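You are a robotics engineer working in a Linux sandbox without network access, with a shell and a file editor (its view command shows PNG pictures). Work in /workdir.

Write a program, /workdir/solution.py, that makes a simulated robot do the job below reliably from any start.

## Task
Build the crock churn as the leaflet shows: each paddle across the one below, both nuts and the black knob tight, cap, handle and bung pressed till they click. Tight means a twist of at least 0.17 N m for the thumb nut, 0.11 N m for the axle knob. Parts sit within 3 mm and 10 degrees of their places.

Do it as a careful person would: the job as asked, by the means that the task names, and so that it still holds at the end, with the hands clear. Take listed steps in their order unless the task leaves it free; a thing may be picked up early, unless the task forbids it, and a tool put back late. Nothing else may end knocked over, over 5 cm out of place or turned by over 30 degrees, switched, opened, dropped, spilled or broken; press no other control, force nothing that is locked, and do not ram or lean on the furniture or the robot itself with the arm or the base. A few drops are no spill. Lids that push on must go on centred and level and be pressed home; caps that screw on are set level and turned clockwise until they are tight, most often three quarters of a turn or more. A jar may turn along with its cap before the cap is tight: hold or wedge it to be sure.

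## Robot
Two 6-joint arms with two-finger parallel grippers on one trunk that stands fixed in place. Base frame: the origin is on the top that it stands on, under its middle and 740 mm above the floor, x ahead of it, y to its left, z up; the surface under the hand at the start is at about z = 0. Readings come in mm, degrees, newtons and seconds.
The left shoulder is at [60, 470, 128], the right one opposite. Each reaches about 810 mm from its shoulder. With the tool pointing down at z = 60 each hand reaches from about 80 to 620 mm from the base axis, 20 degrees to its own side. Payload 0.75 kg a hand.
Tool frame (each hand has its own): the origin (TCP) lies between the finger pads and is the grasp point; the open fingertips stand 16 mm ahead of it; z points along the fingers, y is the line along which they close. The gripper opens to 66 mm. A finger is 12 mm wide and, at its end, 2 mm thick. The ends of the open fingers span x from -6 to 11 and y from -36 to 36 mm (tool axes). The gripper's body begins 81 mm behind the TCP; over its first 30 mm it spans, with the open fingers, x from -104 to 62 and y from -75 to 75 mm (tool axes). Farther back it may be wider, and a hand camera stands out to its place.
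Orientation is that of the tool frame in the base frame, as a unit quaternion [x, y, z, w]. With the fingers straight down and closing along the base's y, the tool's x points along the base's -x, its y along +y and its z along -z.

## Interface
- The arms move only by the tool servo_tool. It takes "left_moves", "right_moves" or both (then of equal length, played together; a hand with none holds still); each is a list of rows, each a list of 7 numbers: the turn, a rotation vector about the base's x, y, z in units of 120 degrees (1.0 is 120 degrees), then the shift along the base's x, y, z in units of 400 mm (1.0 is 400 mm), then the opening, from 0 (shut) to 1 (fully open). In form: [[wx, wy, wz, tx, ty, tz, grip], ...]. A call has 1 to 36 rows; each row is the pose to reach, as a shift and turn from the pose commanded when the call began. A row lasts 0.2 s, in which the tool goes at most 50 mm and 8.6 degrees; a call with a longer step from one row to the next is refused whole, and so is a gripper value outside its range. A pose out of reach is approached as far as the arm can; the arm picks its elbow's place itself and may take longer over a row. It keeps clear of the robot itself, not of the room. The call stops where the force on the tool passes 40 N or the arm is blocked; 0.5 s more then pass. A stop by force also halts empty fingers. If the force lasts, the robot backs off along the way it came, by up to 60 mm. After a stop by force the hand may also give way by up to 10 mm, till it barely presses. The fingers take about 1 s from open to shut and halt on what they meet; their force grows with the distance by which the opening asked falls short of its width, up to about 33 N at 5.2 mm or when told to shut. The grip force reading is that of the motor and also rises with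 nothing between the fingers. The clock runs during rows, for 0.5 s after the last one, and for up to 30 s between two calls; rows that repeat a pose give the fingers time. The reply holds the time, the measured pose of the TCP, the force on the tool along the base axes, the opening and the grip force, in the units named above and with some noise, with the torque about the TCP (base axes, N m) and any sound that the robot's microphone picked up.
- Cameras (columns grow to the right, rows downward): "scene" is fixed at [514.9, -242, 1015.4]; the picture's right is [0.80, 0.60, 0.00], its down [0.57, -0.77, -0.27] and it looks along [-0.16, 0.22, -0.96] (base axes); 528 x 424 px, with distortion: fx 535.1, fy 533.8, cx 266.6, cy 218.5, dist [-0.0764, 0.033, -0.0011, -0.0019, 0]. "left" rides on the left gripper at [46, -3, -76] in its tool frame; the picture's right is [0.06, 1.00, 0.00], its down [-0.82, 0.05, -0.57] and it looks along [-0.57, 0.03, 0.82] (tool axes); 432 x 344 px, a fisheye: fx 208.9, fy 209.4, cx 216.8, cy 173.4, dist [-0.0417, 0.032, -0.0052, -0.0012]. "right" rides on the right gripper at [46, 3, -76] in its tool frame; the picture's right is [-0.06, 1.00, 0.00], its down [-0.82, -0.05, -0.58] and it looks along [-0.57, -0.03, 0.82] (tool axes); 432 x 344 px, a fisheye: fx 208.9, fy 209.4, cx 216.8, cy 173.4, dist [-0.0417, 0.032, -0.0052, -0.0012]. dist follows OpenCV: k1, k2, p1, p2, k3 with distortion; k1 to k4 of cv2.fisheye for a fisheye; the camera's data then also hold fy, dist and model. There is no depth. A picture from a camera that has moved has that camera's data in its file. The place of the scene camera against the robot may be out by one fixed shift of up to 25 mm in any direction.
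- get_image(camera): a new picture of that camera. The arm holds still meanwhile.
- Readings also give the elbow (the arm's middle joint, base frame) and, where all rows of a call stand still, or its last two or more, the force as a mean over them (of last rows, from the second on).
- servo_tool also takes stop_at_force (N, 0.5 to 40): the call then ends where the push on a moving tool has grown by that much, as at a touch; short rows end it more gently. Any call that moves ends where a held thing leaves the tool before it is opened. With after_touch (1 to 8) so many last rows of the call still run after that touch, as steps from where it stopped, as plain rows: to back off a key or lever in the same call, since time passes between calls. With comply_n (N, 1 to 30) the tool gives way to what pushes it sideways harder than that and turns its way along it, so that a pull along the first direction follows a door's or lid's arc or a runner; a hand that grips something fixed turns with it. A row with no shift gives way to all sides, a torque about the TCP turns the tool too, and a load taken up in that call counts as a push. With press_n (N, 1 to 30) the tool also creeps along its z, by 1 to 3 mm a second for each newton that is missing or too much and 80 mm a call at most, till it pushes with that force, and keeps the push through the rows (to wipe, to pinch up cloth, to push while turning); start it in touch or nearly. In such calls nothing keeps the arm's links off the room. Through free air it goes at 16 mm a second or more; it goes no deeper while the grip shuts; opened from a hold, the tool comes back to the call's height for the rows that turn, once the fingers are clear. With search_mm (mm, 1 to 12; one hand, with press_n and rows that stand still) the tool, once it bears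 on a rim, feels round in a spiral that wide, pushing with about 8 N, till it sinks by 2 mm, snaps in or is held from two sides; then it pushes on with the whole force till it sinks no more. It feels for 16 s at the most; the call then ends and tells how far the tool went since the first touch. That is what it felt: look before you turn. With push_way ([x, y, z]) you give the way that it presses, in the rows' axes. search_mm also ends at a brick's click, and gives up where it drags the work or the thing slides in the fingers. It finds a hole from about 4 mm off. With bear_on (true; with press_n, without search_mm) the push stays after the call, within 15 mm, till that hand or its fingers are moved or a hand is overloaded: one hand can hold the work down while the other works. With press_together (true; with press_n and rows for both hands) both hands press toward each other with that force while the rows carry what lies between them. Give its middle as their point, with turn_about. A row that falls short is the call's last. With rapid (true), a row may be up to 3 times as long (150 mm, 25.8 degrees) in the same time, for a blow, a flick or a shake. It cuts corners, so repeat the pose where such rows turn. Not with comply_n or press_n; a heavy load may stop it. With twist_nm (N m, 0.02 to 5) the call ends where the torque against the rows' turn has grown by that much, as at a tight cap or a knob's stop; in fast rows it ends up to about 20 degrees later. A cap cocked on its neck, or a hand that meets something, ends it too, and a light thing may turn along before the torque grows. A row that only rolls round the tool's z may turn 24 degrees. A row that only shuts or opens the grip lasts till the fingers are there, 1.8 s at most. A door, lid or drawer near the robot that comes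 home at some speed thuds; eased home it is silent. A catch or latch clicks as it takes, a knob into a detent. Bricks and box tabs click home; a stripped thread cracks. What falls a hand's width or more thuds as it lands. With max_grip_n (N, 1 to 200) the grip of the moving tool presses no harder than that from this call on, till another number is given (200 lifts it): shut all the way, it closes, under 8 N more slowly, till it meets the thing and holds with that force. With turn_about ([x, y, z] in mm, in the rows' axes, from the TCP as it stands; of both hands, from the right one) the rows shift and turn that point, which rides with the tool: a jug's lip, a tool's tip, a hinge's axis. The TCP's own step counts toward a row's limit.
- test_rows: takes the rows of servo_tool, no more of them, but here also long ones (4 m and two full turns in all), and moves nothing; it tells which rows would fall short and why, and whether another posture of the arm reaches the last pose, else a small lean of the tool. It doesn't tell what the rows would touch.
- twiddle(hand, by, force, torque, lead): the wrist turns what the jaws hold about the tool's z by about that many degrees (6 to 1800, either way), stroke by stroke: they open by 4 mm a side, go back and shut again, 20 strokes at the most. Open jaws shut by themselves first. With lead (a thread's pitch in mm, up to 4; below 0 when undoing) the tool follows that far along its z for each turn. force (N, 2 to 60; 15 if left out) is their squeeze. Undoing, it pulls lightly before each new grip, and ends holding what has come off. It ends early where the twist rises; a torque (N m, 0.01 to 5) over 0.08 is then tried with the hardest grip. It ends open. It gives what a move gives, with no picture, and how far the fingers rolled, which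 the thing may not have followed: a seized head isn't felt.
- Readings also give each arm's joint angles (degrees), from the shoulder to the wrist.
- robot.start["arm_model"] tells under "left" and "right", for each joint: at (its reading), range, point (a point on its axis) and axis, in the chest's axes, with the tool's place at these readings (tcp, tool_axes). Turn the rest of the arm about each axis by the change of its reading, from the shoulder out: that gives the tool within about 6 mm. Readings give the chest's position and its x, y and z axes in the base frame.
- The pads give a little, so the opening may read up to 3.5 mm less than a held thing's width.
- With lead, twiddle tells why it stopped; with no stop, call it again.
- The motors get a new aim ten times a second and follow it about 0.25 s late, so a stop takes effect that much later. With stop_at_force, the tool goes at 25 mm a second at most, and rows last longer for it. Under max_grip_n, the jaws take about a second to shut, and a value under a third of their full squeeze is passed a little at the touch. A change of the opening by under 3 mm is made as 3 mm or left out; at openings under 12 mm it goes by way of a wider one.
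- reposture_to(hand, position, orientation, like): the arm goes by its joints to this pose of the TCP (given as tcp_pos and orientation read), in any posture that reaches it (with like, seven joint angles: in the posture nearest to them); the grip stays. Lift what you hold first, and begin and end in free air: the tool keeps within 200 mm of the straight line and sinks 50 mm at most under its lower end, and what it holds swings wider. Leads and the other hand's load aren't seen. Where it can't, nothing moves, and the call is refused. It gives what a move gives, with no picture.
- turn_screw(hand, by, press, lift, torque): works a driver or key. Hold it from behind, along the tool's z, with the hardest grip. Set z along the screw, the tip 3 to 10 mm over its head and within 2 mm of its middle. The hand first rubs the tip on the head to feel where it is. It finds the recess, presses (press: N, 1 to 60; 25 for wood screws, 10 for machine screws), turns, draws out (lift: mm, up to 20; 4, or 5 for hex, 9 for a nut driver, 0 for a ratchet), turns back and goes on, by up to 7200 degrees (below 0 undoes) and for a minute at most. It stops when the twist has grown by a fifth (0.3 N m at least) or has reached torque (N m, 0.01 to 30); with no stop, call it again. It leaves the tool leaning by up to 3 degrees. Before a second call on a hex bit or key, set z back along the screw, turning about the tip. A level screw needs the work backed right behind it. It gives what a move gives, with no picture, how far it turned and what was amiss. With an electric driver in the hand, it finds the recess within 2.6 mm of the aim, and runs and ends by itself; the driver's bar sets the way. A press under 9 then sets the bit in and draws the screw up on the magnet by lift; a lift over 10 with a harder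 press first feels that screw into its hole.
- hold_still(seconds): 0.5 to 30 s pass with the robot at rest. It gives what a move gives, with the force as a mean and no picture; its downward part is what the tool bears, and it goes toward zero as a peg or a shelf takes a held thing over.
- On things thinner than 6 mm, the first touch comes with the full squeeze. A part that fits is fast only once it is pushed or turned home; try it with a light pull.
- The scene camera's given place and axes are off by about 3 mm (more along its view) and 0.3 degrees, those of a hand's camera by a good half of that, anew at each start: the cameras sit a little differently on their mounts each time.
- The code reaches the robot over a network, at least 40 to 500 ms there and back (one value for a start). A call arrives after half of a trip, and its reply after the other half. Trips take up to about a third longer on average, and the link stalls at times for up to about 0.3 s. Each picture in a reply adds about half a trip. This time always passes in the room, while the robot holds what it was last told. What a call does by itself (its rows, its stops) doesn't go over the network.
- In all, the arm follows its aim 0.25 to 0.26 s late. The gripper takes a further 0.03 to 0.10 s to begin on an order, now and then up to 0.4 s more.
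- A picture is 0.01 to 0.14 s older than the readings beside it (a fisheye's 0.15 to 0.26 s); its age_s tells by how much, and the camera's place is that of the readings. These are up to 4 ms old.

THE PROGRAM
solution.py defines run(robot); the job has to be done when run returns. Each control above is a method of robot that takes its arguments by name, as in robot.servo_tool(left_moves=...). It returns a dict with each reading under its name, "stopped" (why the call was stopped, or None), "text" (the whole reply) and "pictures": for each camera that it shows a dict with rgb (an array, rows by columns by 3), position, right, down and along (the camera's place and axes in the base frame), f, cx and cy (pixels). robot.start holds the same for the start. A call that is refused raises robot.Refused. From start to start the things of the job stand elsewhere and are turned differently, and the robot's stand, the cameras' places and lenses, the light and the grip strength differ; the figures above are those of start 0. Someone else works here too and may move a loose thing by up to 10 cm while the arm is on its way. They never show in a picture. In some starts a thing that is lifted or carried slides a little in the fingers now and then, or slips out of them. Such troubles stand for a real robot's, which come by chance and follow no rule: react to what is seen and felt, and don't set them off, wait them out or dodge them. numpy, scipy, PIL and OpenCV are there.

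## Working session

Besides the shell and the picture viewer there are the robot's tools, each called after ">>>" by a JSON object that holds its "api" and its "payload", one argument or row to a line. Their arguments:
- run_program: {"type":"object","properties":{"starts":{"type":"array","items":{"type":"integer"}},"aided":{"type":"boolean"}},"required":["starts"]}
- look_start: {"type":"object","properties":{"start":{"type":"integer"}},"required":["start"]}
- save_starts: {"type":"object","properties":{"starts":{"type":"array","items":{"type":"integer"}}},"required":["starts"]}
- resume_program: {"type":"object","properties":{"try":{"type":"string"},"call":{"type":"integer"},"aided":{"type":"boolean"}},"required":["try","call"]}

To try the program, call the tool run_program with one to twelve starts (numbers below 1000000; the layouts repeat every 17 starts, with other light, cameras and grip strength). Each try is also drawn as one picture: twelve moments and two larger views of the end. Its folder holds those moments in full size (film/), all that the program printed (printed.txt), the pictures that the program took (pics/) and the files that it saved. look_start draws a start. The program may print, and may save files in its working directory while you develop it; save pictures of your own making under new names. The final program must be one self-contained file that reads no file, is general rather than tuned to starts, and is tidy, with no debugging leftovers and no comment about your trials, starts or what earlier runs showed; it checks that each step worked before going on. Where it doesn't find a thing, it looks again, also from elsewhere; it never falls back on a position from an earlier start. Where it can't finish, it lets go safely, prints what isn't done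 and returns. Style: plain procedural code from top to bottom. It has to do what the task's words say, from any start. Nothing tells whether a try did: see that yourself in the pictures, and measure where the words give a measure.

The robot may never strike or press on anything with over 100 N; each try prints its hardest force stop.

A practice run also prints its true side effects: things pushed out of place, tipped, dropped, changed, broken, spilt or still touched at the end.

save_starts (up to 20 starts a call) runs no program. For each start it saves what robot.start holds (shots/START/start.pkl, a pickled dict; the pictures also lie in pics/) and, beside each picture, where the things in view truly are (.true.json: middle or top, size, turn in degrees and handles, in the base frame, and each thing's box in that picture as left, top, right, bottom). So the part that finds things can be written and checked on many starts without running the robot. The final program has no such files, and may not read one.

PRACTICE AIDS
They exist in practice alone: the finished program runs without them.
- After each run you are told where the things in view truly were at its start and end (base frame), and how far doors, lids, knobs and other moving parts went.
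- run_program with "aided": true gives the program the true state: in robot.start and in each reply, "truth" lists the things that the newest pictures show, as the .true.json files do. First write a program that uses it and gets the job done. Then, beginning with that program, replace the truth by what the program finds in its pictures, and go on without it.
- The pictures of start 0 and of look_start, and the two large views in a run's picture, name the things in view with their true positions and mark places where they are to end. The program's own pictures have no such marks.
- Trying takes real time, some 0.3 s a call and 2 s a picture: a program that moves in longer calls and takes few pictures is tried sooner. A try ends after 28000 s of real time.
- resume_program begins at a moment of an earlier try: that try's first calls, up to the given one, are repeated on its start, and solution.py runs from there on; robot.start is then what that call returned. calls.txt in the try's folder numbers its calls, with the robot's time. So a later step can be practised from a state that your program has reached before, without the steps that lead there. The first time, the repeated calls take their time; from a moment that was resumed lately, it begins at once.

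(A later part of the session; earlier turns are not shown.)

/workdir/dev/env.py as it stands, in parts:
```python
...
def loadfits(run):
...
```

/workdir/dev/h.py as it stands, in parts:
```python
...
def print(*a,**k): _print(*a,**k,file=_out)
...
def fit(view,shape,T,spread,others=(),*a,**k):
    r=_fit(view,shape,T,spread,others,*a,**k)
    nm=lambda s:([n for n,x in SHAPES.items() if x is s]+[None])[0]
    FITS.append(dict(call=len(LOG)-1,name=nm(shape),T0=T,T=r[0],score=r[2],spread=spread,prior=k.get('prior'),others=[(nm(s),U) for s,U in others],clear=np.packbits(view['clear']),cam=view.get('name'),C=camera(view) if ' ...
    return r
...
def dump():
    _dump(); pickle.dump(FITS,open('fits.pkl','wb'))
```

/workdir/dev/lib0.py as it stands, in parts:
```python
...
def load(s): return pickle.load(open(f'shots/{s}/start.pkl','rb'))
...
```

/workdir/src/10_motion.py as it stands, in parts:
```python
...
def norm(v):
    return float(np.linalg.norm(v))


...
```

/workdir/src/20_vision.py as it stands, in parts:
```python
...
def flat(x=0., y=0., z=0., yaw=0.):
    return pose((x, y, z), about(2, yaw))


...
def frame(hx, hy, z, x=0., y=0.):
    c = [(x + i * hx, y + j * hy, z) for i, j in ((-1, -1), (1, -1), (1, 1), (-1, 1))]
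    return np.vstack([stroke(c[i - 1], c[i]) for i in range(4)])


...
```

```bash
cd /workdir; cat src/70_build.py; cat dev/env.py; cat dev/ed.py; cat show; cat sum
```

```text
# ---------------------------------------------------------------- putting the parts together

# How far these may shift within the churn.
PLAY = dict(shaft=np.array([.3, .3, .1, .02, .02, .02]), wheel=np.array([.5, .5, .3, .01, .01, .1]))


def new_job(name, on, rel, entry, level, clear, finish=None, lean=6, falls=(0,), twist=0.):
    """A part's seat is at rel on another. Counted from there, it meets its seat's mouth at the height entry,
    is surely in below level, and is free of everything at clear."""
    return dict(locals(), costs={}, thing=None, turn=0., fall=0, finished=False)


def seat(job):
    return where(part(job['on'])) @ job['rel']


def over(thing, job, height):
    """The tool's pose with the held thing so high over its seat."""
    return seat(job) @ flat(z=height, yaw=job['turn']) @ inv(thing['pose'])


def height_of(thing, job):
    return (inv(seat(job)) @ where(thing))[2, 3]


def plan_way(thing, job):
    """Straight to its seat if that is easy enough, else by way of a better spot. The shaft cannot stand by itself."""
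    direct = plan_direct(thing, where(thing), job)
    relay = plan_relay(thing, job) if direct['cost'] > 60 and thing['name'] != 'shaft' else direct
    return relay if relay['cost'] < direct['cost'] else direct


def choose(job):
    """The nearest part for a job that can be grasped, and the way to do it."""
    for thing in sorted(lying(job['name']), key=lambda t: (t is not job['thing'], norm((where(t) - seat(job))[:2, 3]))):
        way = plan_way(thing, job)
        if np.isfinite(way['cost']):
            return thing, way
    raise Trouble('no hand can get at the %s' % job['name'])


def fetch(job):
    """Get a part for the job into a hand that can put it in."""
    for _ in range(6):
        job['thing'], way = choose(job)
        if job['name'] == 'plate' and 'spot' not in way:
            inspect(as_built(job), [way['hand']])
        if take_up(job['thing'], way):
            if 'spot' not in way:
                return job.update(turn=way['turn'], fall=way['fall'])
            set_down(job['thing'], job, way['spot'])
    raise Trouble('no hand can bring the %s to its place' % job['name'])


def see_churn(view, radius=0):
    if see_landmark(view, radius) < GOOD:
        raise Trouble('the churn is not where it was')


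def make_sure_it_fits(thing, job):
    hand, T = thing['hand'], over(thing, job, job['fall'])
    points = apply(T, hand_points(S[hand]['gap']))
    if not (can_reach(hand, T) and can_reach(hand, over(thing, job, job['clear'] + 8))) or room(points, obstacles(thing, seat(job))) < -1:
        raise Trouble('the %s sits askew in the fingers' % thing['name'])


def sight(thing, job, radius=0):
    """Look at the held thing and at its seat, both in one picture; only the plate hides all that is under it."""
    view = look(thing['hand'])
    mind_held(view, thing, SLIP / 2)
    if thing['name'] != 'plate':
        see_churn(view, radius)
    if job['on'] in PLAY:
        see_built(view, part(job['on']), PLAY[job['on']])
    make_sure_it_fits(thing, job)


def hover(thing, job):
    """Hold the thing just over its seat's mouth."""
    settle(thing['hand'], over(thing, job, job['entry']), thing['pose'][:3, 3], job['clear'] - job['entry'] + 8)


def touch(thing, job, dx, dy):
    """Lower the thing at its seat's mouth, so far aside along the tool's axes, and farther if it seems to be going in.
    Gives the height at which it stops."""
    hand = thing['hand']
    T = pose(tool(hand)[:3, :3] @ (dx, dy, 0)) @ over(thing, job, job['entry'])
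    dip(hand, T, thing['pose'][:3, 3], -7, free=False)
    if job['level'] <= height_of(thing, job) < job['entry'] - 1.5:
        dip(hand, T, thing['pose'][:3, 3], -11, free=False)
    return height_of(thing, job)


def engage(thing, job):
    """Bring the thing and get it past the mouth of its seat; where it stands on the rim, look and try beside."""
    hand, S['clicked'] = thing['hand'], False
    loosen(1.5)
    make_sure_it_fits(thing, job)
    travel(hand, over(thing, job, max(job['clear'] + 28, 122 - seat(job)[2, 3])))
    sight(thing, job, 20)
    hover(thing, job)
    for dx, dy in ((0, 0), (0, 0), (1.1, 0), (-1.1, 0), (0, 1.1), (0, -1.1), (0, 0), (2, 0), (-2, 0)):
        sight(thing, job)
        hover(thing, job)
        if touch(thing, job, dx, dy) < job['level']:
            return
        dip(hand, over(thing, job, job['entry']), thing['pose'][:3, 3], job['clear'] - job['entry'] + 10, 5)
        loosen(1)
    raise Trouble('the %s does not go on' % thing['name'])


def release(thing, job, height=0.):
    hand = thing['hand']
    let_go(thing, 'built', seat(job) @ flat(z=height, yaw=job['turn']), thing['shape']['width'] + 8)
    rise(hand, job['clear'] - job['fall'] + 20, 12)


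def slide_home(thing, job):
    hand = thing['hand']
    go(hand, raised(tool(hand), (job['fall'] or -3) - height_of(thing, job)), 5, learn=False)
    if job['on'] == 'crock' and height_of(thing, job) > 6:
        raise Trouble('the %s sticks on its way down' % thing['name'])
    release(thing, job)


def roll(hand, by, step=22):
    """Roll the tool about the pads' middle by so many degrees, clockwise from behind. Gives the torque it ends with."""
    arm, n = S[hand], int(abs(by) / step) + 1
    p, R = chain(hand, arm['aim'])[2:]
    axis, pivot = R[:, 2], R[:, 0] * PINCH[0]
    rows = [[*(axis * by / 120 * (i + 1) / n).tolist(), 0, 0, 0, arm['grip']] for i in range(n)]
    reply = note(S['robot'].servo_tool(**{hand + '_moves': rows}, turn_about=pivot.tolist()))
    Q = turn(axis * np.radians(by))
    arm['aim'] = joints(hand, p + pivot - Q @ pivot, Q @ R)
    if fell_short(reply):
        lose_aim(hand)
    return -np.array(reply[hand + '_wrist_torque']) @ axis


def mesh_home(thing, job):
    """Where the wheel's teeth stand on the pinion's, rock it till it sinks."""
    hand = thing['hand']
    go(hand, raised(tool(hand), -3 - height_of(thing, job)), 4, learn=False)
    for by in (6, -12, 18, -24, 30, -36, 42):
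        if height_of(thing, job) < 5:
            break
        roll(hand, by, 4)
    go(hand, over(thing, job, -3), 3, learn=False)
    release(thing, job)


def astray(thing):
    """How far the pads' middle is off a part's axis."""
    return norm((apply(tool(thing['hand']), PINCH) - where(thing)[:3, 3])[:2])


def wind_back(thing):
    """Lift the open fingers and roll them back as far as they go. Gives what the wrist's friction reads on the way."""
    hand = thing['hand']
    if S[hand]['lost'] or astray(thing) > 3.5:
        rise(hand, 30)
    else:
        dip(hand, tool(hand), PINCH, 5)
    if S[hand]['lost']:
        reposture(hand, S[hand]['q'])
    by = -155 - np.degrees(S[hand]['aim'][5])
    n = int(abs(by) / 109) + 1
    return [-roll(hand, by / n) for _ in range(n) if by < -10]


def straddle(thing, job):
    """Set the open fingers evenly round a part that sits on its thread."""
    hand = thing['hand']
    loosen(1.5)
    view = look(hand)
    see_churn(view)
    thing['pose'] = inv(base()) @ seat(job) @ flat(z=height_of(thing, job))
    if see_built(view, thing, np.array([1.5, 1.5, 1.5, .02, .02, .01])) < GOOD - .12:
        raise Trouble('the %s is not on its thread' % thing['name'])
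    T = pose(np.r_[where(thing)[:2, 3], seat(job)[2, 3] + 10], about(2, yaw_of(tool(hand))) @ about(0, np.pi)) @ pose(-PINCH)
    off = apart(tool(hand), T)
    if astray(thing) > 3.5 or off[2] > 12 or norm(off[3:]) > np.radians(2.2):
        rise(hand, max(18 - off[2], 1))
        settle(hand, T, PINCH, 10)
    elif astray(thing) > 1.1 or off[2] < 4:
        dip(hand, T, PINCH, max(off[2], 3) + 5)
    lower(hand, T)


def spin(thing, friction, caught):
    """One quick stroke with a light grip, bearing down till the thread has caught; false if it met resistance."""
    hand = thing['hand']
    set_jaws(hand, 0, max_grip_n=11)
    if not caught:
        bear_down(hand, 3.5)
    for _ in range(4):
        if roll(hand, 76) - friction > .13 or S[hand]['lost'] or astray(thing) > 4:
            return False
    return True


def tighten(thing, twist, friction):
    """One stroke in small steps with the hardest grip; true once the twist is reached."""
    hand, felt, hard = thing['hand'], [0, 0], 0
    set_jaws(hand, 0)
    while S[hand]['aim'][5] < 2.6 and not S[hand]['lost'] and hard < 10 and astray(thing) < 5:
        felt.append(roll(hand, 3 if felt[-1] > .075 else 11) - friction)
        hard += felt[-1] > .1
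        if min(felt[-2:]) > twist or felt[-1] > twist + .07:
            return True
    return False


def screw_home(thing, job):
    hand, gap = thing['hand'], thing['shape']['width'] + 13
    if thing['state'] == 'held':
        let_go(thing, 'built', seat(job) @ flat(z=height_of(thing, job)), gap)
    else:
        use(hand)
        travel(hand, raised(where(thing), 40) @ inv(grasp(thing['shape'], heading(hand, where(thing)[:3, 3]) + np.pi / 2, 0)), gap / 66)
    friction, free = [], True
    for stroke_count in range(16):
        friction += wind_back(thing)
        straddle(thing, job)
        if abs(wrap(yaw_of(base()) - yaw_of(S['stood']))) > np.radians(25):
            raise Trouble('the crock turns along with the %s' % thing['name'])
        if free and height_of(thing, job) > 1.7:
            free, tight = spin(thing, np.median(friction or [.12]), stroke_count > 0), False
        else:
            free, tight = True, tighten(thing, job['twist'], np.median(friction or [.12]))
        set_jaws(hand, gap, max_grip_n=200)
        if tight:
            return rise(hand, 30)
    raise Trouble('the %s does not get tight' % thing['name'])


def bear_down(hand, force):
    """Lead shoulder and elbow so that the tool bears straight down with about that force; the wrist keeps its aim."""
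    arm = S[hand]
    lever = np.array([chain(hand, arm['q'] + e)[2][2] - chain(hand, arm['q'])[2][2] for e in np.eye(6)[1:3] * 1e-5]) / 1e-2
    aim = arm['aim'].copy()
    aim[1:3] = arm['q'][1:3] + arm['lag'][1:3, 0] - force * lever / STIFFNESS
    return send(hand, spaced(hand, list(np.linspace(arm['aim'], aim, 5)[1:])) + [aim] * 2)


def press(hand, most, way):
    """Bear down ever harder, till it clicks, the force reads most, or the tool has sunk by more than the way."""
    floor = tool(hand)[2, 3] - way
    for force in range(4, most + 3, 3):
        reply = bear_down(hand, force)
        if S['clicked'] or reply['stopped'] or reply[hand + '_wrist_force'][2] > most or tool(hand)[2, 3] < floor:
            break
    bear_down(hand, 0)


def poke(thing, job):
    """Press on a part's top with the shut fingertips of the hand that gets there best."""
    points, world, P = hand_points(0), obstacles(thing), apply(where(thing), thing['shape']['top'] * UP)
    ways = [(hand, pointing(heading(hand, P) + swing, 0)) for hand in HANDS for swing in np.radians(range(-90, 91, 30))]
    hand, R = min(ways, key=lambda way: pose_cost(way[0], pose(P, way[1]) @ pose(-TIP), points, world, 30) + 15 * (way[0] != thing['hand']))
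    use(hand)
    travel(hand, pose(P + 25 * UP, R) @ pose(-TIP), grip=.6)
    loosen(1.5)
    view = look(hand)
    see_churn(view, 8)
    if see_built(view, thing, np.array([1.5, 1.5, 1, .07, .07, .01])) < GOOD or height_of(thing, job) > job['level'] + 2:
        raise Trouble('the %s does not stand in its seat' % thing['name'])
    set_jaws(hand, 0)
    T = pose(apply(where(thing), thing['shape']['top'] * UP), R) @ pose(-TIP)
    settle(hand, T, TIP, 10)
    dip(hand, T, TIP, -4, free=False)
    if norm((tool(hand) - T)[:3, 3]) < 6:
        press(hand, 33, 10)
    rise(hand, 25)


def press_home(thing, job):
    """Press a part in, first in the fingers and then, harder, with their tips, till it clicks."""
    if thing['state'] == 'held':
        dip(thing['hand'], over(thing, job, 0), thing['pose'][:3, 3], -2, free=False)
        press(thing['hand'], 9, 8)
        release(thing, job, max(height_of(thing, job), 0))
    for _ in range(2):
        if not S['clicked']:
            poke(thing, job)
    if not S['clicked']:
        raise Trouble('the %s does not click' % thing['name'])
    thing['pose'] = inv(base()) @ seat(job)


def inspect(thing, hands, least=150):
    """Look at a part of the churn from close above."""
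    view = look_at(apply(where(thing), thing['shape']['top'] * UP), hands, least)
    loosen(1.5)
    (see_landmark if thing['name'] == 'plate' else see_churn)(view, 8)
    return view


def as_built(job):
    return new_thing(job['name'], inv(base()) @ seat(job) @ flat(yaw=job['turn']), 'built')


def find_stud(job):
    """Measure where a nut's stud stands in the plate's hole, which leaves it a little play."""
    crock = part('crock')
    crock['pose'] = flat()
    view = inspect(as_built(job), HANDS)
    T, score = measure(view, crock, np.array([.6, .6, .1, .001, .001, .008]), learn=False, reaches=(3, 2, 1.5, 1.2))
    off = (inv(base()) @ T @ job['rel'] - job['rel'])[:2, 3]
    if score > GOOD:
        crock['pose'] = flat(*off / max(1, norm(off) / 1.2))


def cover(view, plate, job):
    """From now on the plate stands for the churn; find the shaft against it."""
    S['landmark'], plate['pose'] = plate, job['rel']
    see_landmark(view, 8)
    part('shaft')['pose'] = flat(z=8, yaw=wrap(yaw_of(S['top paddle']['pose']), np.pi / 2))
    see_built(view, part('shaft'), PLAY['shaft'])


def is_home(thing, job, height=5):
    off = apart(seat(job) @ flat(yaw=job['turn']), where(thing))
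    return norm(off[:2]) < 4 and -5 < off[2] < height and norm(off[3:5]) * thing['shape']['size'] < 4


def check(thing, job):
    """Make sure that a part sits in its place."""
    view = inspect(thing, [thing['hand']])
    if see_built(view, thing, np.array([1, 1, 2.5, .01, .01, .1])) < GOOD or not is_home(thing, job):
        raise Trouble('the %s is not in its place' % thing['name'])
    if thing['name'] == 'paddle':
        S['top paddle'] = thing
    if thing['name'] == 'plate':
        cover(view, thing, job)


def jobs():
    return ([new_job('shaft', 'crock', flat(z=8), 14, 11, 14, slide_home, 18)]
            + [new_job('paddle', 'shaft', flat(z=19.5 + 13 * i, yaw=i * np.pi / 2), 78.5 - 13 * i, 75 - 13 * i, 88.5 - 13 * i,
                       slide_home, falls=range(0, 41, 5)) for i in range(4)]
            + [new_job('plate', 'crock', flat(z=84.5), 20, 17, 32, slide_home, 18)]
            + [new_job('nut', 'crock', flat(x, 0, 95), 9, 7.5, 9, screw_home, 0, twist=.22) for x in (-70, 70)]
            + [new_job('pinion', 'shaft', flat(z=87), 10, 6.8, 21, slide_home),
               new_job('cap', 'shaft', flat(z=100), 8, 5.5, 8, press_home),
               new_job('wheel', 'plate', flat(0, 45.5, 10), 21, 18, 31, mesh_home),
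               new_job('knob', 'plate', flat(0, 45.5, 33.3), 8, 6.6, 8, screw_home, 0, twist=.16),
               new_job('handle', 'wheel', flat(0, 23.7, 8), 12.5, 9.5, 26, press_home),
               new_job('bung', 'plate', flat(0, -37.1, 13.5), 8, 8.2, 8, press_home)])
import pickle,glob,sys,json,time
for _f in sorted(glob.glob('/workdir/src/*.py')): exec(compile(open(_f).read(),_f,'exec'))
np.set_printoptions(suppress=True,precision=2,linewidth=200)
def loadrun(run):
    L=pickle.load(open(f'/workdir/runs/{run}/log.pkl','rb')); out=[]; last=None
    for i,(n,k,o) in enumerate(L):
        if 'left_tcp_pos' in o: last=o
        if n=='get_image':
            v=as_view(o['pictures'][k['camera']]); v.update(hand=k['camera'],reply=last,truth=o.get('truth'),call=i); out.append(v)
    return L,out
def zoom(rgb,box,sc):
    x0,y0,x1,y1=box
    return cv2.resize(rgb[y0:y1,x0:x1],None,fx=sc,fy=sc,interpolation=cv2.INTER_CUBIC)[...,::-1].copy()
def overlay(v,items,size=440,half=None,label=''):
    uvs=[seen_edges(v,it[0],it[1],it[2] if len(it)>2 else ())[1] for it in items]; uv=np.vstack(uvs)
    if len(uv)==0: uv=np.array([[216.,172]])
    c=(uv.min(0)+uv.max(0))/2; H,W=v['rgb'].shape[:2]; h=int(half or min(np.ptp(uv,axis=0).max()/2+10,H/2))
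    x0=int(np.clip(c[0]-h,0,W-2*h)); y0=int(np.clip(c[1]-h,0,H-2*h)); sc=size/(2*h)
    im=zoom(v['rgb'],(x0,y0,x0+2*h,y0+2*h),sc)
    for u,col in zip(uvs,[(0,255,0),(255,0,255),(255,255,0),(0,0,255)]*9):
        for a,b in u: cv2.circle(im,(int(round((a-x0+.5)*sc-.5)),int(round((b-y0+.5)*sc-.5))),1,col,-1)
    cv2.putText(im,label,(3,14),0,.5,(0,255,255),1)
    return im
def tile(ims,cols,out='/workdir/pics/a.png'):
    H=max(i.shape[0] for i in ims); W=max(i.shape[1] for i in ims)
    ims=[cv2.copyMakeBorder(i,0,H-i.shape[0],0,W-i.shape[1],0) for i in ims]
    while len(ims)%cols: ims.append(ims[0]*0)
    cv2.imwrite(out,np.vstack([np.hstack(ims[i:i+cols]) for i in range(0,len(ims),cols)]))
def tr(truth,name): return [t for t in truth if name in t['name']]
def tpose(t): return flat(t['centre'][0],t['centre'][1],t['foot_top_z'][0],np.radians(t['yaw']))
def bundle(make,par,free,items,reaches=(2.5,2,1.5,1.2,1.2),verbose=True):
    """items: [view,T,spread,prior]; fits dims and poses"""
    global shaded
    par=dict(par); par0=dict(par); real=shaded
    for reach in reaches:
        A=np.eye(len(free))*.3; b=np.array([par0[k]-par[k] for k in free])*.3; keep=[]
        for it in items:
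            v,T,spread,prior=it
            eye=inv(T)[:3,3]; rec=[]
            def sh(s,P,e): rec.append(real(s,P,e)); return rec[-1]
            shaded=sh; E=outline(make(par),eye); shaded=lambda s,P,e: rec[0]
            uv=pixels(v,apply(T,E[:,:3])); al=pixels(v,apply(T,E[:,:3]+.1*E[:,3:]))-uv; n=al[:,::-1]*(1,-1)/(np.linalg.norm(al,axis=1)[:,None]+1e-12)
            Jp=np.column_stack([((pixels(v,apply(T,outline(make({**par,k:par[k]+1e-6}),eye)[:,:3]))-uv)*n).sum(1)/1e-6 for k in free])
            shaded=real
            J=np.column_stack([((pixels(v,apply(nudged(T,d),E[:,:3]))-uv)*n).sum(1)/1e-3 for d in np.eye(6)*1e-3])
            ok=sample(v['clear'],uv,cv2.INTER_NEAREST)>0
            off,st=nearest_edges(v,uv,n,reach); w=ok*np.clip((st-5)/25,0,1)/(1+(off/(.3*reach))**2)/.25
            K=np.diag(1/np.square(spread)); H=J.T@(J*w[:,None])+K; g=J.T@(w*off)+K@apart(T,prior); X=J.T@(Jp*w[:,None])
            A+=Jp.T@(Jp*w[:,None])-X.T@np.linalg.solve(H,X); b+=Jp.T@(w*off)-X.T@np.linalg.solve(H,g); keep.append((H,g,X))
        d=np.linalg.solve(A,b)
        for k,x in zip(free,d): par[k]+=x
        for it,(H,g,X) in zip(items,keep): it[1]=nudged(it[1],np.linalg.solve(H,g-X@d))
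    if verbose: print(' '.join('%s=%.2f(%.2f)'%(k,par[k],s) for k,s in zip(free,np.sqrt(np.diag(inv(A))))))
    return par
def loadfits(run):
    L=pickle.load(open(f'/workdir/runs/{run}/log.pkl','rb')); F=pickle.load(open(f'/workdir/runs/{run}/fits.pkl','rb')); out=[]; views={}
    for f in F:
        if not f['name'] or not f['cam']: continue
        c=f['call']
        while f['cam'] not in L[c][2].get('pictures',{}): c-=1
        if c not in views:
            v=as_view(L[c][2]['pictures'][f['cam']]); v['clear']=np.unpackbits(f['clear'])[:v['clear'].size].reshape(v['clear'].shape); v['truth']=L[c][2].get('truth'); views[c]=v
        f['view']=views[c]; f['run']=run; f['others']=[(SHAPES[n],U) for n,U in f['others'] if n]; out.append(f)
    return L,out
def showfits(F,cols=5,size=380,half=None):
    tile([overlay(f['view'],[(SHAPES[f['name']],f['T'],f['others'])],size,half,'#%d %s %.2f'%(f['call'],f['name'],f['score'])) for f in F],cols)
def tcrop(L,c,name,size=330,mm=30,k=0):
    o=L[c][2]; cam=list(o['pictures'])[0]; pic=o['pictures'][cam]; t=[t for t in o.get('truth',[]) if name in t['name']]
    if len(t)<=k: return None
    X=apply(inv(camera_pose(pic)),t[k]['centre']); cx,cy=pixels(pic,X).round().astype(int); h=int(mm*pic['f']/norm(X))+8
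    rgb=cv2.copyMakeBorder(pic['rgb'],200,200,200,200,0); x0,y0=cx-h+200,cy-h+200
    im=zoom(rgb,(x0,y0,x0+2*h,y0+2*h),size/(2*h)); cv2.putText(im,str(c),(3,14),0,.5,(0,255,255),1); return im
def checkpoints(run):
    """(state, last view) after each job"""
    import re,os
    L=pickle.load(open(f'/workdir/runs/{run}/log.pkl','rb'))
    for m in re.finditer(r'CHECKPOINT (\w+) call (\d+)',open(f'/workdir/runs/{run}/trace.txt').read()):
        n=int(m[2]); r=L[n][2]; f='/workdir/ck/%.2f_%.1f_%.1f.pkl'%(r['time_s'],r['left_tcp_pos'][0],r['right_tcp_pos'][0])
        S.clear(); S.update(pickle.load(open(f,'rb')))
        for t in S['things']: t['shape']=SHAPES[t['name']]
        for j in S['todo']: j['finish']=globals()[j['finish']]
        o=L[n+1]; yield m[1],look(o[1]['camera'],o[2])
def sub(f, a, b, n=1):
    s=open(f).read(); assert a in s, (f,a); open(f,'w').write(s.replace(a,b) if n==0 else s.replace(a,b,n))
def cut(f, a, b, new):
    s=open(f).read(); i=s.index(a); j=s.index(b,i) if b else len(s); open(f,'w').write(s[:i]+new+s[j:])
m,v,sh,w,p,g,b=['/workdir/src/%s.py'%n for n in '10_motion 20_vision 30_shapes 40_world 50_plan 60_grasp 70_build'.split()]
#!/bin/sh
# show RUN FROM TO : compact trace
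grep -v "^ *File\|~~\|\^\^\|Traceback\|^    \|^$\|CHECKPOINT" runs/$1/trace.txt | awk -v a="$2" -v b="$3" '{t=$1+0; if(t>0) T=t; if(T>=a && T<=b) print}' | cut -c1-${4:-170}
#!/usr/bin/env python
import sys,glob,re
for d in sorted(glob.glob('/workdir/runs/%s_start*'%sys.argv[1]),key=lambda d:int(d.split('start')[1])):
    t=0; out=[]; job=''
    for l in open(d+'/trace.txt'):
        m=re.match(r'\s*([\d.]+) #(\d+) ',l)
        if m: t=float(m[1]); c=m[2]
        if l.startswith('-----'): job=l.split()[1]
        if re.match(r'(<run_path>\.Trouble|\w*Error|TROUBLE|NOTHING)',l): out.append('[%s @%d] %s'%(job,t,l.strip().replace('<run_path>.Trouble: ','').replace('TROUBLE ','').replace('the ','')[:70]))
    print(d.split('/')[-1],'t=%d:'%t,'; '.join(out))
```

```bash
cd /workdir; cp -r src dev/src_old8; ls runs | tail -60 | tr '\n' ' '; nproc; free -g | head -2; cat dev/spy.py | head -80; cat dev/h.py | head -70
```

```text
024_start20 024_start22 024_start23 024_start24 024_start25 027_start17 027_start18 027_start22 027_start24 028_start24 029_start200 029_start201 029_start202 029_start203 029_start204 029_start205 029_start206 029_start207 029_start208 029_start209 029_start210 029_start211 030_start200 030_start207 030_start208 030_start212 030_start213 030_start215 030_start216 030_start217 030_start218 030_start219 030_start220 030_start221 031_start200 032_start222 032_start223 032_start224 032_start225 032_start226 032_start227 032_start228 032_start229 032_start230 032_start232 032_start233 032_start234 033_start228 034_start235 034_start236 034_start237 034_start238 034_start239 034_start240 034_start241 034_start242 034_start243 034_start244 034_start245 034_start246 2
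               total        used        free      shared  buff/cache   available
Mem:               3           0           3           0           0           3
import pickle, os, time
LOG=[]
class Spy:
    def __init__(s, r):
        s.r=r; s.start=r.start; s.Refused=r.Refused
        LOG.append(('start',{},r.start))
    def __getattr__(s, n):
        f=getattr(s.r,n)
        def g(**k):
            o=f(**k); LOG.append((n,k,o)); return o
        return g
def dump():
    pickle.dump(LOG,open('log.pkl','wb'))
np.set_printoptions(suppress=True,precision=2,linewidth=200)
import traceback, glob
_out=open('trace.txt','w',buffering=1); _print=print
def print(*a,**k): _print(*a,**k,file=_out)
def now(): return S['reply']['time_s']
def B(T): 
    D=inv(base())@T; return '[%.1f %.1f %.1f | tilt %.1f %.1f yaw %.1f]'%(*D[:3,3],*np.degrees(D[:2,2]),np.degrees(yaw_of(D)))
def key(r): return '%.2f_%.1f_%.1f'%(r['time_s'],r['left_tcp_pos'][0],r['right_tcp_pos'][0])
def checkpoint(tag):
    note(S['robot'].hold_still(seconds=.5))
    d={k:v for k,v in S.items() if k not in('robot',)}
    pickle.dump(d,open('/workdir/ck/%s.pkl'%key(S['reply']),'wb')); print('== CHECKPOINT',tag,'call',S['calls0']+len(LOG)-1,'t',now()); dump()
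def restore(robot):
    if robot.start['time_s']>0:
        num=lambda k:np.array([float(x) for x in k.split('_')]); me=num(key(robot.start))
        f=min(glob.glob('/workdir/ck/*.pkl'),key=lambda f:norm((num(os.path.basename(f)[:-4])-me)*(5,1,1))); print('restore',f,me)
        S.update(pickle.load(open(f,'rb')))
        for t in S['things']: t['shape']=SHAPES[t['name']]
        return True
def traced(name,show):
    f=globals()[name]
    def g(*a,**k):
        r=f(*a,**k)
        try: print('%6.1f #%d %s %s'%(now(),len(LOG)-1,name,show(r,*a,**k)))
        except Exception as e: print(name,'?',repr(e))
        return r
    globals()[name]=g
def truths(name=None):
    for n,k,o in LOG[::-1]:
        if n=='get_image' and o.get('truth'):
            c=[t for t in o['truth'] if t['name']=='churn crock']
            if c: S['tc']=flat(*c[0]['centre'][:2],10,np.radians(c[0]['yaw']))
            if 'tc' not in S: return ''
            return '; '.join('%s %s yaw %.0f tilt %s z %s'%(NAMES[t['name']],apply(inv(S['tc']),t['centre'])[:2].round(1),wrap(t['yaw']-np.degrees(yaw_of(S['tc'])),360),t['tilt'],np.array(t['foot_top_z'])-10) for t in o['truth'] if t['name'] in NAMES and NAMES[t['name']]==name)
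    return ''
def G_(T): 
    D=T@np.diag([1,-1,-1,1]); return '%s rot %s'%(T[:3,3].round(2),np.degrees(np.r_[D[:2,2],yaw_of(D)]).round(1))
def extra(r): return [l for l in r['text'].split('\n') if not l.startswith(('left_','right_','time_s','chest','truth')) and l.strip() and 'joints allow' not in l]
traced('see_lying',lambda r,v,t,*a:'%s %s %.2f %s'%(t['name'],r,t.get('score',0),B(where(t))))
traced('see_held',lambda r,v,t,*a:'%s %.2f %s gap %.1f'%(t['name'],r,G_(t['pose']),S[t['hand']]['gap']))
traced('see_landmark',lambda r,*a:'%.2f %s'%(r,np.r_[S['x'][24:26],np.degrees(S['x'][26]),S['x'][27]].round(1)))
traced('see_built',lambda r,v,t,*a:'%s %.2f %s'%(t['name'],r,B(where(t))))
traced('settle',lambda r,h,T,p,*a:'askew %s'%(np.degrees(apart(tool(h,wrist_for(h,T,p)),T)[3:]).round(1)))
def held_(h):
    t=S[h]['held']; return B(where(t)) if t else 'tool '+B(tool(h))
def _dip(r,h,T,p,height=0.,*a,**k):
    q=S[h]['q'].copy(); q[1]=wrist_for(h,T,p)[1]; e=T[:3,:3].T@(apply(tool(h,q),p)-apply(T,p))
    return 'h %.1f at %.1f err %.2f %.2f -> %s Fz %.0f %s'%(height,(apply(tool(h),p)-apply(T,p))[2],e[0],e[1],held_(h),r[h+'_wrist_force'][2],extra(r) or '')
traced('dip',_dip)
traced('touch',lambda r,t,j,dx,dy:'%s %s %s -> %.1f (entry %.1f)'%(t['name'],dx,dy,r,j['entry']))
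#traced('see_turn',lambda r,v,t:'%s %.2f %s TRUTH %s'%(t['name'],r,B(where(t)),truths(t['name'])))
traced('check',lambda r,t,j:'%s %s TRUTH %s'%(t['name'],r and '%.2f %s %s'%(r[0],r[1][:3].round(1),np.degrees(r[1][3:]).round(1)),truths(t['name'])))
def _go(r,h,T,*a,**k):
    t=S[h]['held']
    return '%s miss %s F %s %s %s'%(h,(inv(base())[:3,:3]@(tool(h)[:3,3]-T[:3,3])).round(1),r[h+'_wrist_force'],B(where(t)) if t else '',extra(r) or '')
traced('go',_go)
traced('travel',lambda r,h,T,*a,**k:'%s miss %s'%(h,(tool(h)[:3,3]-T[:3,3]).round(1)))
traced('set_jaws',lambda r,h,g,**k:'%.1f -> %.1f %s'%(g,S[h]['gap'],extra(S['reply']) or ''))
traced('plan_direct',lambda r,*a:'%s %.0f'%(r.get('hand'),r['cost'])) if 0 else 0
def _roll(r,hand,by,*a,**k):
    R=S['reply']; arm=S[hand]
    return 'by %.0f roll %.1f Tz %.2f gap %.1f gf %.1f tool %s %s'%(by,np.degrees(arm['q'][5]),r,arm['gap'],R[hand+'_grip_force'],B(tool(hand)),extra(R) or '')
traced('roll',_roll)
_send=send
def send(hand,aims,grips=None,**k):
    r=_send(hand,aims,grips,**k)
    if 'press_n' in k: print('%6.1f #%d press %s %s F %s gap %.1f %s'%(now(),len(LOG)-1,k['press_n'],held_(hand),r[hand+'_wrist_force'],S[hand]['gap'],extra(r)))
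    return r
traced('bear_down',lambda r,h,f:'%s %s F %s gap %.1f %s'%(f,held_(h),r[h+'_wrist_force'],S[h]['gap'],extra(r) or ''))
def begin(robot):
    robot=Spy(robot); S['robot']=robot; st=robot.start
```

```bash
cd /workdir; sed -n 70,120p dev/h.py; cat > /tmp/pin1.py <<'E'
exec(open('/workdir/dev/env.py').read())
import os
out=[]
for d in sorted(glob.glob('/workdir/runs/03[024]_start*')+glob.glob('/workdir/runs/029_start*')):
    run=os.path.basename(d)
    if not os.path.exists(d+'/fits.pkl'): continue
    try: L,F=loadfits(run)
    except Exception as e: print(run,e); continue
    by={}
    for f in F:
        if f['name']=='pinion' and f['score']>.42 and f['cam']!='scene':
            if f['call'] not in by or f['score']>by[f['call']]['score']: by[f['call']]=f
    for c,f in by.items():
        v={k:f['view'][k] for k in ('rgb','clear','f','fy','cx','cy','dist','model')}
        out.append(dict(run=run,call=c,T=f['T'],score=f['score'],view=v,others=[U for s,U in f['others']] and f['others']))
    print(run,len(by),flush=True)
pickle.dump(out,open('/tmp/pin.pkl','wb'))
E
python /tmp/pin1.py | tr '\n' ' '
```

```text
    robot=Spy(robot); S['robot']=robot; st=robot.start
    if restore(robot):
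        S['calls0']=0; return
    for h in HANDS: new_arm(st,h)
    note(st); S['calls0']=0; S['done']=0
    start_filter(st); unfold(); look('scene'); world_from_truth(LOG[-1][2]['truth'])
FITS=[]
_fit=fit
def fit(view,shape,T,spread,others=(),*a,**k):
    r=_fit(view,shape,T,spread,others,*a,**k)
    nm=lambda s:([n for n,x in SHAPES.items() if x is s]+[None])[0]
    FITS.append(dict(call=len(LOG)-1,name=nm(shape),T0=T,T=r[0],score=r[2],spread=spread,prior=k.get('prior'),others=[(nm(s),U) for s,U in others],clear=np.packbits(view['clear']),cam=view.get('name'),C=camera(view) if 'name' in view else None,base=base()))
    return r
_dump=dump
def dump():
    _dump(); pickle.dump(FITS,open('fits.pkl','wb'))
029_start200 9 029_start201 11 029_start202 12 029_start203 16 029_start204 7 029_start205 12 029_start206 11 029_start207 2 029_start208 13 029_start209 14 029_start210 12 029_start211 19 030_start200 4 030_start207 11 030_start208 11 030_start212 12 030_start213 12 030_start215 11 030_start216 11 030_start217 2 030_start218 11 030_start219 11 030_start220 11 030_start221 7 032_start222 12 032_start223 11 032_start224 15 032_start225 11 032_start226 12 032_start227 13 032_start228 1 032_start229 12 032_start230 13 032_start232 12 032_start233 11 032_start234 11 034_start235 12 034_start236 15 034_start237 11 034_start238 7 034_start239 15 034_start240 11 034_start241 11 034_start242 11 034_start243 11 034_start244 12 034_start245 27 034_start246 11 
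```

```bash
cd /workdir; cat > /tmp/pin2.py <<'E'
exec(open('/workdir/dev/env.py').read())
P=pickle.load(open('/tmp/pin.pkl','rb'))
for p in P: p['view']['image']=p['view']['rgb'].astype(np.float32)
KEY=dict(solids=[],marks=[frame(5.3,5.3,11.6)])
def keyscore(v,T):
    # mean edge strength on the bore frame
    return fit(v,KEY,T,np.array([.25,.25,.2,.002,.002,.03]),reaches=(1.2,1.))[2]
for run in ['034_start245','034_start244','034_start243','034_start242']:
    for p in P:
        if p['run']!=run: continue
        s=[keyscore(p['view'],p['T']@flat(yaw=np.radians(36*k))) for k in (0,3,1,4,2)]
        print(run,p['call'],'d %.0f'%norm(p['T'][:3,3]),'%.2f'%p['score'],np.round(s,2))
E
python /tmp/pin2.py
```

```text
034_start245 36 d 255 0.82 [0.05 0.02 0.   0.02 0.04]
034_start245 89 d 228 0.79 [0.   0.01 0.03 0.02 0.01]
034_start245 575 d 149 0.64 [0.3  0.75 0.33 0.21 0.17]
034_start245 577 d 147 0.65 [0.3  0.75 0.29 0.18 0.19]
034_start245 580 d 119 0.55 [0.25 0.7  0.27 0.14 0.15]
034_start245 584 d 105 0.51 [0.19 0.5  0.21 0.05 0.09]
034_start245 586 d 106 0.55 [0.29 0.48 0.27 0.18 0.16]
034_start245 595 d 137 0.64 [0.29 0.57 0.3  0.2  0.22]
034_start245 598 d 117 0.56 [0.25 0.54 0.2  0.26 0.22]
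034_start245 602 d 109 0.68 [0.23 0.73 0.35 0.14 0.18]
034_start245 604 d 109 0.63 [0.21 0.7  0.35 0.09 0.21]
034_start245 607 d 110 0.68 [0.24 0.7  0.36 0.06 0.14]
034_start245 611 d 110 0.69 [0.26 0.71 0.36 0.08 0.12]
034_start245 615 d 110 0.70 [0.24 0.71 0.35 0.08 0.17]
034_start245 619 d 110 0.72 [0.28 0.7  0.3  0.08 0.22]
034_start245 623 d 110 0.71 [0.29 0.68 0.28 0.08 0.14]
034_start245 627 d 110 0.66 [0.2  0.61 0.27 0.13 0.18]
034_start245 633 d 109 0.67 [0.22 0.63 0.33 0.12 0.14]
034_start245 637 d 109 0.65 [0.28 0.59 0.31 0.15 0.18]
034_start245 640 d 109 0.65 [0.28 0.65 0.31 0.15 0.18]
034_start245 646 d 110 0.62 [0.29 0.51 0.25 0.22 0.14]
034_start245 654 d 146 0.65 [0.36 0.6  0.31 0.2  0.18]
034_start245 657 d 118 0.55 [0.3  0.53 0.23 0.24 0.25]
034_start245 661 d 107 0.65 [0.3  0.71 0.32 0.13 0.16]
034_start245 663 d 108 0.64 [0.27 0.72 0.34 0.08 0.13]
034_start245 666 d 108 0.66 [0.28 0.72 0.34 0.08 0.14]
034_start245 675 d 147 0.75 [0.26 0.72 0.27 0.24 0.29]
034_start244 36 d 251 0.79 [0.   0.01 0.02 0.02 0.02]
034_start244 155 d 225 0.84 [0.03 0.08 0.07 0.02 0.02]
034_start244 588 d 147 0.72 [0.75 0.31 0.19 0.23 0.37]
034_start244 591 d 115 0.68 [0.7  0.27 0.18 0.17 0.35]
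034_start244 595 d 105 0.57 [0.43 0.2  0.12 0.19 0.24]
034_start244 597 d 106 0.61 [0.59 0.25 0.2  0.08 0.34]
034_start244 606 d 134 0.71 [0.71 0.3  0.24 0.22 0.36]
034_start244 609 d 115 0.59 [0.68 0.34 0.24 0.26 0.31]
034_start244 613 d 101 0.63 [0.58 0.29 0.21 0.24 0.26]
034_start244 615 d 101 0.63 [0.55 0.32 0.21 0.15 0.33]
034_start244 618 d 102 0.65 [0.56 0.34 0.22 0.22 0.26]
034_start244 626 d 144 0.84 [0.73 0.36 0.23 0.22 0.33]
034_start243 37 d 249 0.83 [0.04 0.08 0.04 0.05 0.04]
034_start243 549 d 146 0.68 [0.74 0.27 0.19 0.2  0.28]
034_start243 552 d 116 0.63 [0.71 0.41 0.17 0.15 0.37]
034_start243 556 d 103 0.60 [0.55 0.21 0.19 0.15 0.24]
034_start243 558 d 103 0.61 [0.53 0.3  0.14 0.08 0.31]
034_start243 567 d 137 0.77 [0.72 0.34 0.28 0.22 0.35]
034_start243 570 d 117 0.68 [0.74 0.33 0.27 0.15 0.34]
034_start243 574 d 104 0.63 [0.53 0.32 0.14 0.16 0.38]
034_start243 576 d 105 0.66 [0.61 0.36 0.14 0.14 0.38]
034_start243 579 d 106 0.68 [0.58 0.31 0.12 0.12 0.38]
034_start243 587 d 145 0.87 [0.69 0.33 0.26 0.31 0.35]
034_start242 37 d 247 0.74 [0.09 0.03 0.04 0.06 0.05]
034_start242 580 d 145 0.73 [0.67 0.3  0.18 0.19 0.25]
034_start242 583 d 113 0.59 [0.72 0.33 0.21 0.15 0.26]
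034_start242 587 d 102 0.52 [0.38 0.22 0.11 0.14 0.21]
034_start242 589 d 103 0.56 [0.56 0.21 0.17 0.16 0.2 ]
034_start242 598 d 139 0.79 [0.72 0.27 0.22 0.15 0.26]
034_start242 601 d 119 0.70 [0.72 0.32 0.23 0.26 0.33]
034_start242 605 d 109 0.65 [0.57 0.32 0.13 0.12 0.29]
034_start242 607 d 109 0.58 [0.5  0.27 0.15 0.05 0.31]
034_start242 610 d 109 0.65 [0.53 0.29 0.1  0.16 0.37]
034_start242 616 d 148 0.89 [0.71 0.34 0.18 0.24 0.24]
```

```bash
cd /workdir; for r in 029 030 032 034; do ./sum $r | cut -c1-330; done
```

```text
029_start200 t=731: [0 @178] shaft does not go on @ 178.1 #85 put_in/engage []; [0 @196] shaft is not where it was @ 196.7 #96 put_in/fetch/take_up/find_again ; [0 @337] shaft is not where it was @ 337.0 #146 put_in/fetch/take_up/find_again; [0 @435] shaft cannot be found @ 435.7 #190 put_in []; [0 @564] shaft cannot be found @ 
029_start201 t=1621: 
029_start202 t=1719: [0 @118] shaft slipped out of fingers @ 120.8 #47 put_in/fetch/take_up/go/follo; [7 @816] churn is not where it was @ 816.4 #464 put_in/engage/sight/see_churn [
029_start203 t=1986: [1 @171] paddle is not where it was @ 171.1 #66 put_in/fetch/take_up/find_again; [2 @434] paddle sits askew in fingers @ 434.3 #180 put_in/engage/sight/make_sur
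029_start204 t=1656: [11 @1229] knob is not on its thread @ 1229.8 #612 put_in/screw_home/straddle []; [11 @1319] knob is not on its thread @ 1319.0 #658 put_in/screw_home/straddle []; [11 @1363] knob is not on its thread @ 1363.3 #680 put_in/screw_home/straddle []; [11 @1434] knob is not on its thread @ 1434.2 #727 put_in/screw
029_start205 t=1672: [8 @887] pinion is not where it was @ 887.8 #497 put_in/fetch/take_up/find_agai
029_start206 t=1750: 
029_start207 t=648: [4 @455] paddle is not where it was @ 455.1 #199 put_in/fetch/take_up/find_agai; [6 @648] left arm was stopped on its way @ 655.4 #282 put_in/fetch/set_down/tra; [6 @648] left arm was stopped on its way @ 659.8 #285 recover/free_hands/set_do; [6 @648] left arm was stopped on its way @ 662.4 #287 recover/free_
029_start208 t=1504: [6 @482] nut is not where it was @ 482.7 #231 put_in/fetch/take_up/find_again [; [6 @549] nut is not where it was @ 549.3 #260 put_in/fetch/take_up/find_again [; [7 @905] churn is not where it was @ 905.0 #479 put_in/screw_home/straddle/see_; [7 @1013] nut cannot be found @ 1013.8 #529 put_in []; [7 @1123] n
029_start209 t=1670: [6 @450] nut is not where it was @ 450.8 #234 put_in/fetch/take_up/find_again [
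029_start210 t=1843: [6 @508] nut is not where it was @ 508.3 #240 put_in/fetch/take_up/find_again [
029_start211 t=1764: [8 @988] pinion slipped out of fingers @ 992.8 #598 put_in/engage/travel/follow
030_start200 t=1187: [6 @473] nut slipped out of fingers @ 475.1 #255 put_in/fetch/take_up/go/follow; [6 @582] nut is not on its thread @ 582.0 #319 put_in/screw_home/straddle []; [6 @627] nut is not on its thread @ 627.3 #346 put_in/screw_home/straddle []; [6 @771] nut does not go on @ 771.7 #430 put_in/engage []; [6 @861] nut 
030_start207 t=2093: [5 @556] plate does not go on @ 556.7 #251 put_in/engage []; [5 @663] plate does not go on @ 663.9 #301 put_in/engage []; [5 @769] plate does not go on @ 769.9 #350 put_in/engage []
030_start208 t=1691: 
030_start212 t=2253: [2 @327] paddle cannot be made out in fingers @ 327.8 #132 put_in/engage/sight/; [6 @671] nut slipped out of fingers @ 674.3 #287 put_in/fetch/take_up/go/follow; [10 @1526] fingers missed wheel @ 1526.8 #749 put_in/fetch/take_up []
030_start213 t=1993: [8 @1102] pinion is not where it was @ 1102.6 #573 put_in/fetch/take_up/find_aga
030_start215 t=1837: [13 @1689] bung is not where it was @ 1689.8 #990 put_in/fetch/take_up/find_again
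030_start216 t=1670: [4 @432] paddle does not go on @ 432.3 #228 put_in/engage []
030_start217 t=679: [1 @161] paddle is not where it was @ 161.5 #65 put_in/fetch/take_up/find_again; [5 @596] churn is not where it was @ 596.9 #263 put_in/check/cover/inspect/see_; [5 @603] churn is not where it was @ 603.5 #267 recover/look_at_seat/inspect/se; [5 @610] churn is not where it was @ 610.1 #271 recover/look_at_sea
030_start218 t=1504: 
030_start219 t=1695: 
030_start220 t=1679: 
030_start221 t=1734: 
032_start222 t=1872: [8 @1063] pinion is not where it was @ 1063.4 #595 put_in/fetch/take_up/find_aga
032_start223 t=1777: [9 @1092] cap cannot be made out in fingers @ 1092.5 #607 put_in/engage/sight/mi
032_start224 t=1406: [5 @398] plate slipped out of fingers @ 402.2 #201 put_in/engage/travel/follow/; [5 @509] plate cannot be found @ 509.9 #250 put_in []; [5 @651] plate cannot be found @ 651.5 #299 put_in []; [5 @801] plate cannot be found @ 801.5 #353 put_in []; [5 @943] plate cannot be found @ 943.0 #402 put_in []; [5 @1084
032_start225 t=1786: 
032_start226 t=2484: [2 @252] paddle is not where it was @ 252.6 #102 put_in/fetch/take_up/find_agai; [10 @1419] fingers missed wheel @ 1419.5 #681 put_in/fetch/take_up []; [11 @1665] knob is not on its thread @ 1665.3 #801 put_in/screw_home/straddle []; [11 @1814] knob does not go on @ 1814.7 #871 put_in/engage []; [11 @1920] k
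032_start227 t=1690: 
032_start228 t=429: [6 @406] churn is not where it was @ 406.0 #214 put_in/find_stud/inspect/see_ch; [6 @408] churn is not where it was @ 408.1 #216 put_in/find_stud/inspect/see_ch; [6 @410] churn is not where it was @ 410.3 #218 put_in/find_stud/inspect/see_ch; [6 @412] churn is not where it was @ 412.4 #220 put_in/find_stud/in
032_start229 t=1779: [3 @276] paddle is not where it was @ 276.8 #124 put_in/fetch/take_up/find_agai
032_start230 t=1749: [4 @336] paddle is not where it was @ 336.7 #156 put_in/fetch/take_up/find_agai
032_start232 t=1793: 
032_start233 t=1600: [7 @685] nut sits askew in fingers @ 685.0 #406 put_in/engage/make_sure_it_fits
032_start234 t=1567: 
034_start235 t=1837: [7 @763] nut is not where it was @ 763.9 #399 put_in/fetch/take_up/find_again [
034_start236 t=2006: [0 @129] shaft slipped out of fingers @ 131.5 #49 put_in/fetch/take_up/go/follo; [8 @1155] pinion slipped out of fingers @ 1157.7 #628 put_in/fetch/take_up/go/fo
034_start237 t=1937: 
034_start238 t=1556: 
034_start239 t=1778: [8 @1027] pinion is not where it was @ 1027.6 #582 put_in/fetch/take_up/find_aga; [8 @1118] pinion cannot be found @ 1118.9 #627 put_in []; [8 @1221] pinion cannot be found @ 1221.9 #671 put_in []; [8 @1343] pinion cannot be found @ 1343.3 #723 put_in []; [8 @1443] pinion cannot be found @ 1443.7 #767 put_in
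034_start240 t=1629: [13 @1546] bung sits askew in fingers @ 1546.4 #938 put_in/engage/make_sure_it_fi
034_start241 t=1711: [13 @1615] bung does not click @ 1615.6 #1008 put_in/press_home ['stops so far: 1
034_start242 t=1828: [2 @277] paddle sits askew in fingers @ 277.0 #130 put_in/engage/sight/make_sur; [9 @1089] cap is not where it was @ 1089.5 #621 put_in/fetch/take_up/find_again 
034_start243 t=1609: 
034_start244 t=1854: [3 @298] paddle is not where it was @ 298.7 #132 put_in/fetch/take_up/find_agai
034_start245 t=1763: [1 @148] paddle is not where it was @ 148.8 #65 put_in/fetch/take_up/find_again; [8 @1094] pinion does not go on @ 1094.9 #643 put_in/engage []
034_start246 t=1611: 
```

```bash
cd /workdir; cat > /tmp/pin3.py <<'E'
exec(open('/workdir/dev/env.py').read())
P=pickle.load(open('/tmp/pin.pkl','rb'))
KEY=dict(solids=[],marks=[frame(5.3,5.3,11.6)])
rows=[]
for p in P:
    d=norm(p['T'][:3,3])
    if not(125<d<175) : continue
    v=dict(p['view'],image=p['view']['rgb'].astype(np.float32))
    s=np.array([fit(v,KEY,p['T']@flat(yaw=np.radians(36*k)),np.array([.25,.25,.2,.002,.002,.03]),reaches=(1.2,1.))[2] for k in (0,3,1,4,2)])
    o=np.sort(s); rows.append((o[-1]-o[-2],p['run'],p['call'],round(d),round(p['score'],2),s.round(2)))
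rows.sort(key=first)
print(len(rows))
for r in rows[:22]: print('%.2f'%r[0],*r[1:])
print('flips'); 
for r in rows:
    if r[-1].argmax(): print('%.2f'%r[0],*r[1:])
E
python /tmp/pin3.py
```

```text
129
0.18 032_start222 658 146 0.82 [0.67 0.37 0.26 0.16 0.49]
0.19 034_start246 675 147 0.81 [0.66 0.47 0.21 0.18 0.4 ]
0.22 029_start210 603 137 0.77 [0.52 0.25 0.18 0.2  0.3 ]
0.23 030_start207 706 149 0.86 [0.65 0.42 0.33 0.36 0.42]
0.24 034_start245 654 146 0.65 [0.36 0.6  0.31 0.2  0.18]
0.26 029_start205 541 140 0.77 [0.59 0.31 0.16 0.17 0.33]
0.26 029_start211 589 143 0.68 [0.58 0.27 0.18 0.19 0.31]
0.27 034_start245 595 137 0.64 [0.29 0.57 0.3  0.2  0.22]
0.29 030_start215 606 135 0.82 [0.59 0.3  0.18 0.16 0.26]
0.29 034_start235 604 141 0.8 [0.71 0.42 0.19 0.21 0.25]
0.29 032_start225 521 148 0.67 [0.61 0.32 0.18 0.18 0.25]
0.30 034_start235 624 146 0.82 [0.68 0.38 0.2  0.2  0.34]
0.30 029_start202 666 145 0.79 [0.64 0.34 0.22 0.27 0.32]
0.30 032_start223 552 138 0.75 [0.56 0.26 0.18 0.17 0.26]
0.30 032_start233 625 141 0.8 [0.55 0.18 0.17 0.16 0.25]
0.30 032_start232 624 141 0.72 [0.74 0.27 0.4  0.44 0.33]
0.31 034_start241 583 139 0.81 [0.61 0.24 0.18 0.17 0.29]
0.31 029_start206 669 147 0.86 [0.71 0.26 0.23 0.29 0.4 ]
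0.32 034_start238 513 147 0.73 [0.63 0.23 0.18 0.2  0.31]
0.32 034_start235 586 142 0.7 [0.74 0.43 0.33 0.31 0.38]
0.32 032_start229 603 144 0.8 [0.63 0.22 0.18 0.23 0.31]
0.32 032_start229 621 147 0.87 [0.7  0.3  0.23 0.29 0.38]
flips
0.24 034_start245 654 146 0.65 [0.36 0.6  0.31 0.2  0.18]
0.27 034_start245 595 137 0.64 [0.29 0.57 0.3  0.2  0.22]
0.33 029_start203 650 152 0.74 [0.33 0.73 0.35 0.4  0.36]
0.35 029_start209 622 152 0.64 [0.38 0.73 0.33 0.15 0.21]
0.37 029_start203 681 153 0.8 [0.34 0.71 0.28 0.32 0.33]
0.37 032_start227 607 139 0.61 [0.27 0.16 0.16 0.31 0.68]
0.38 029_start203 648 144 0.7 [0.36 0.74 0.35 0.28 0.29]
0.42 034_start245 675 147 0.75 [0.26 0.72 0.27 0.24 0.29]
0.43 034_start245 575 149 0.64 [0.3  0.75 0.33 0.21 0.17]
0.44 034_start245 577 147 0.65 [0.3  0.75 0.29 0.18 0.19]
```

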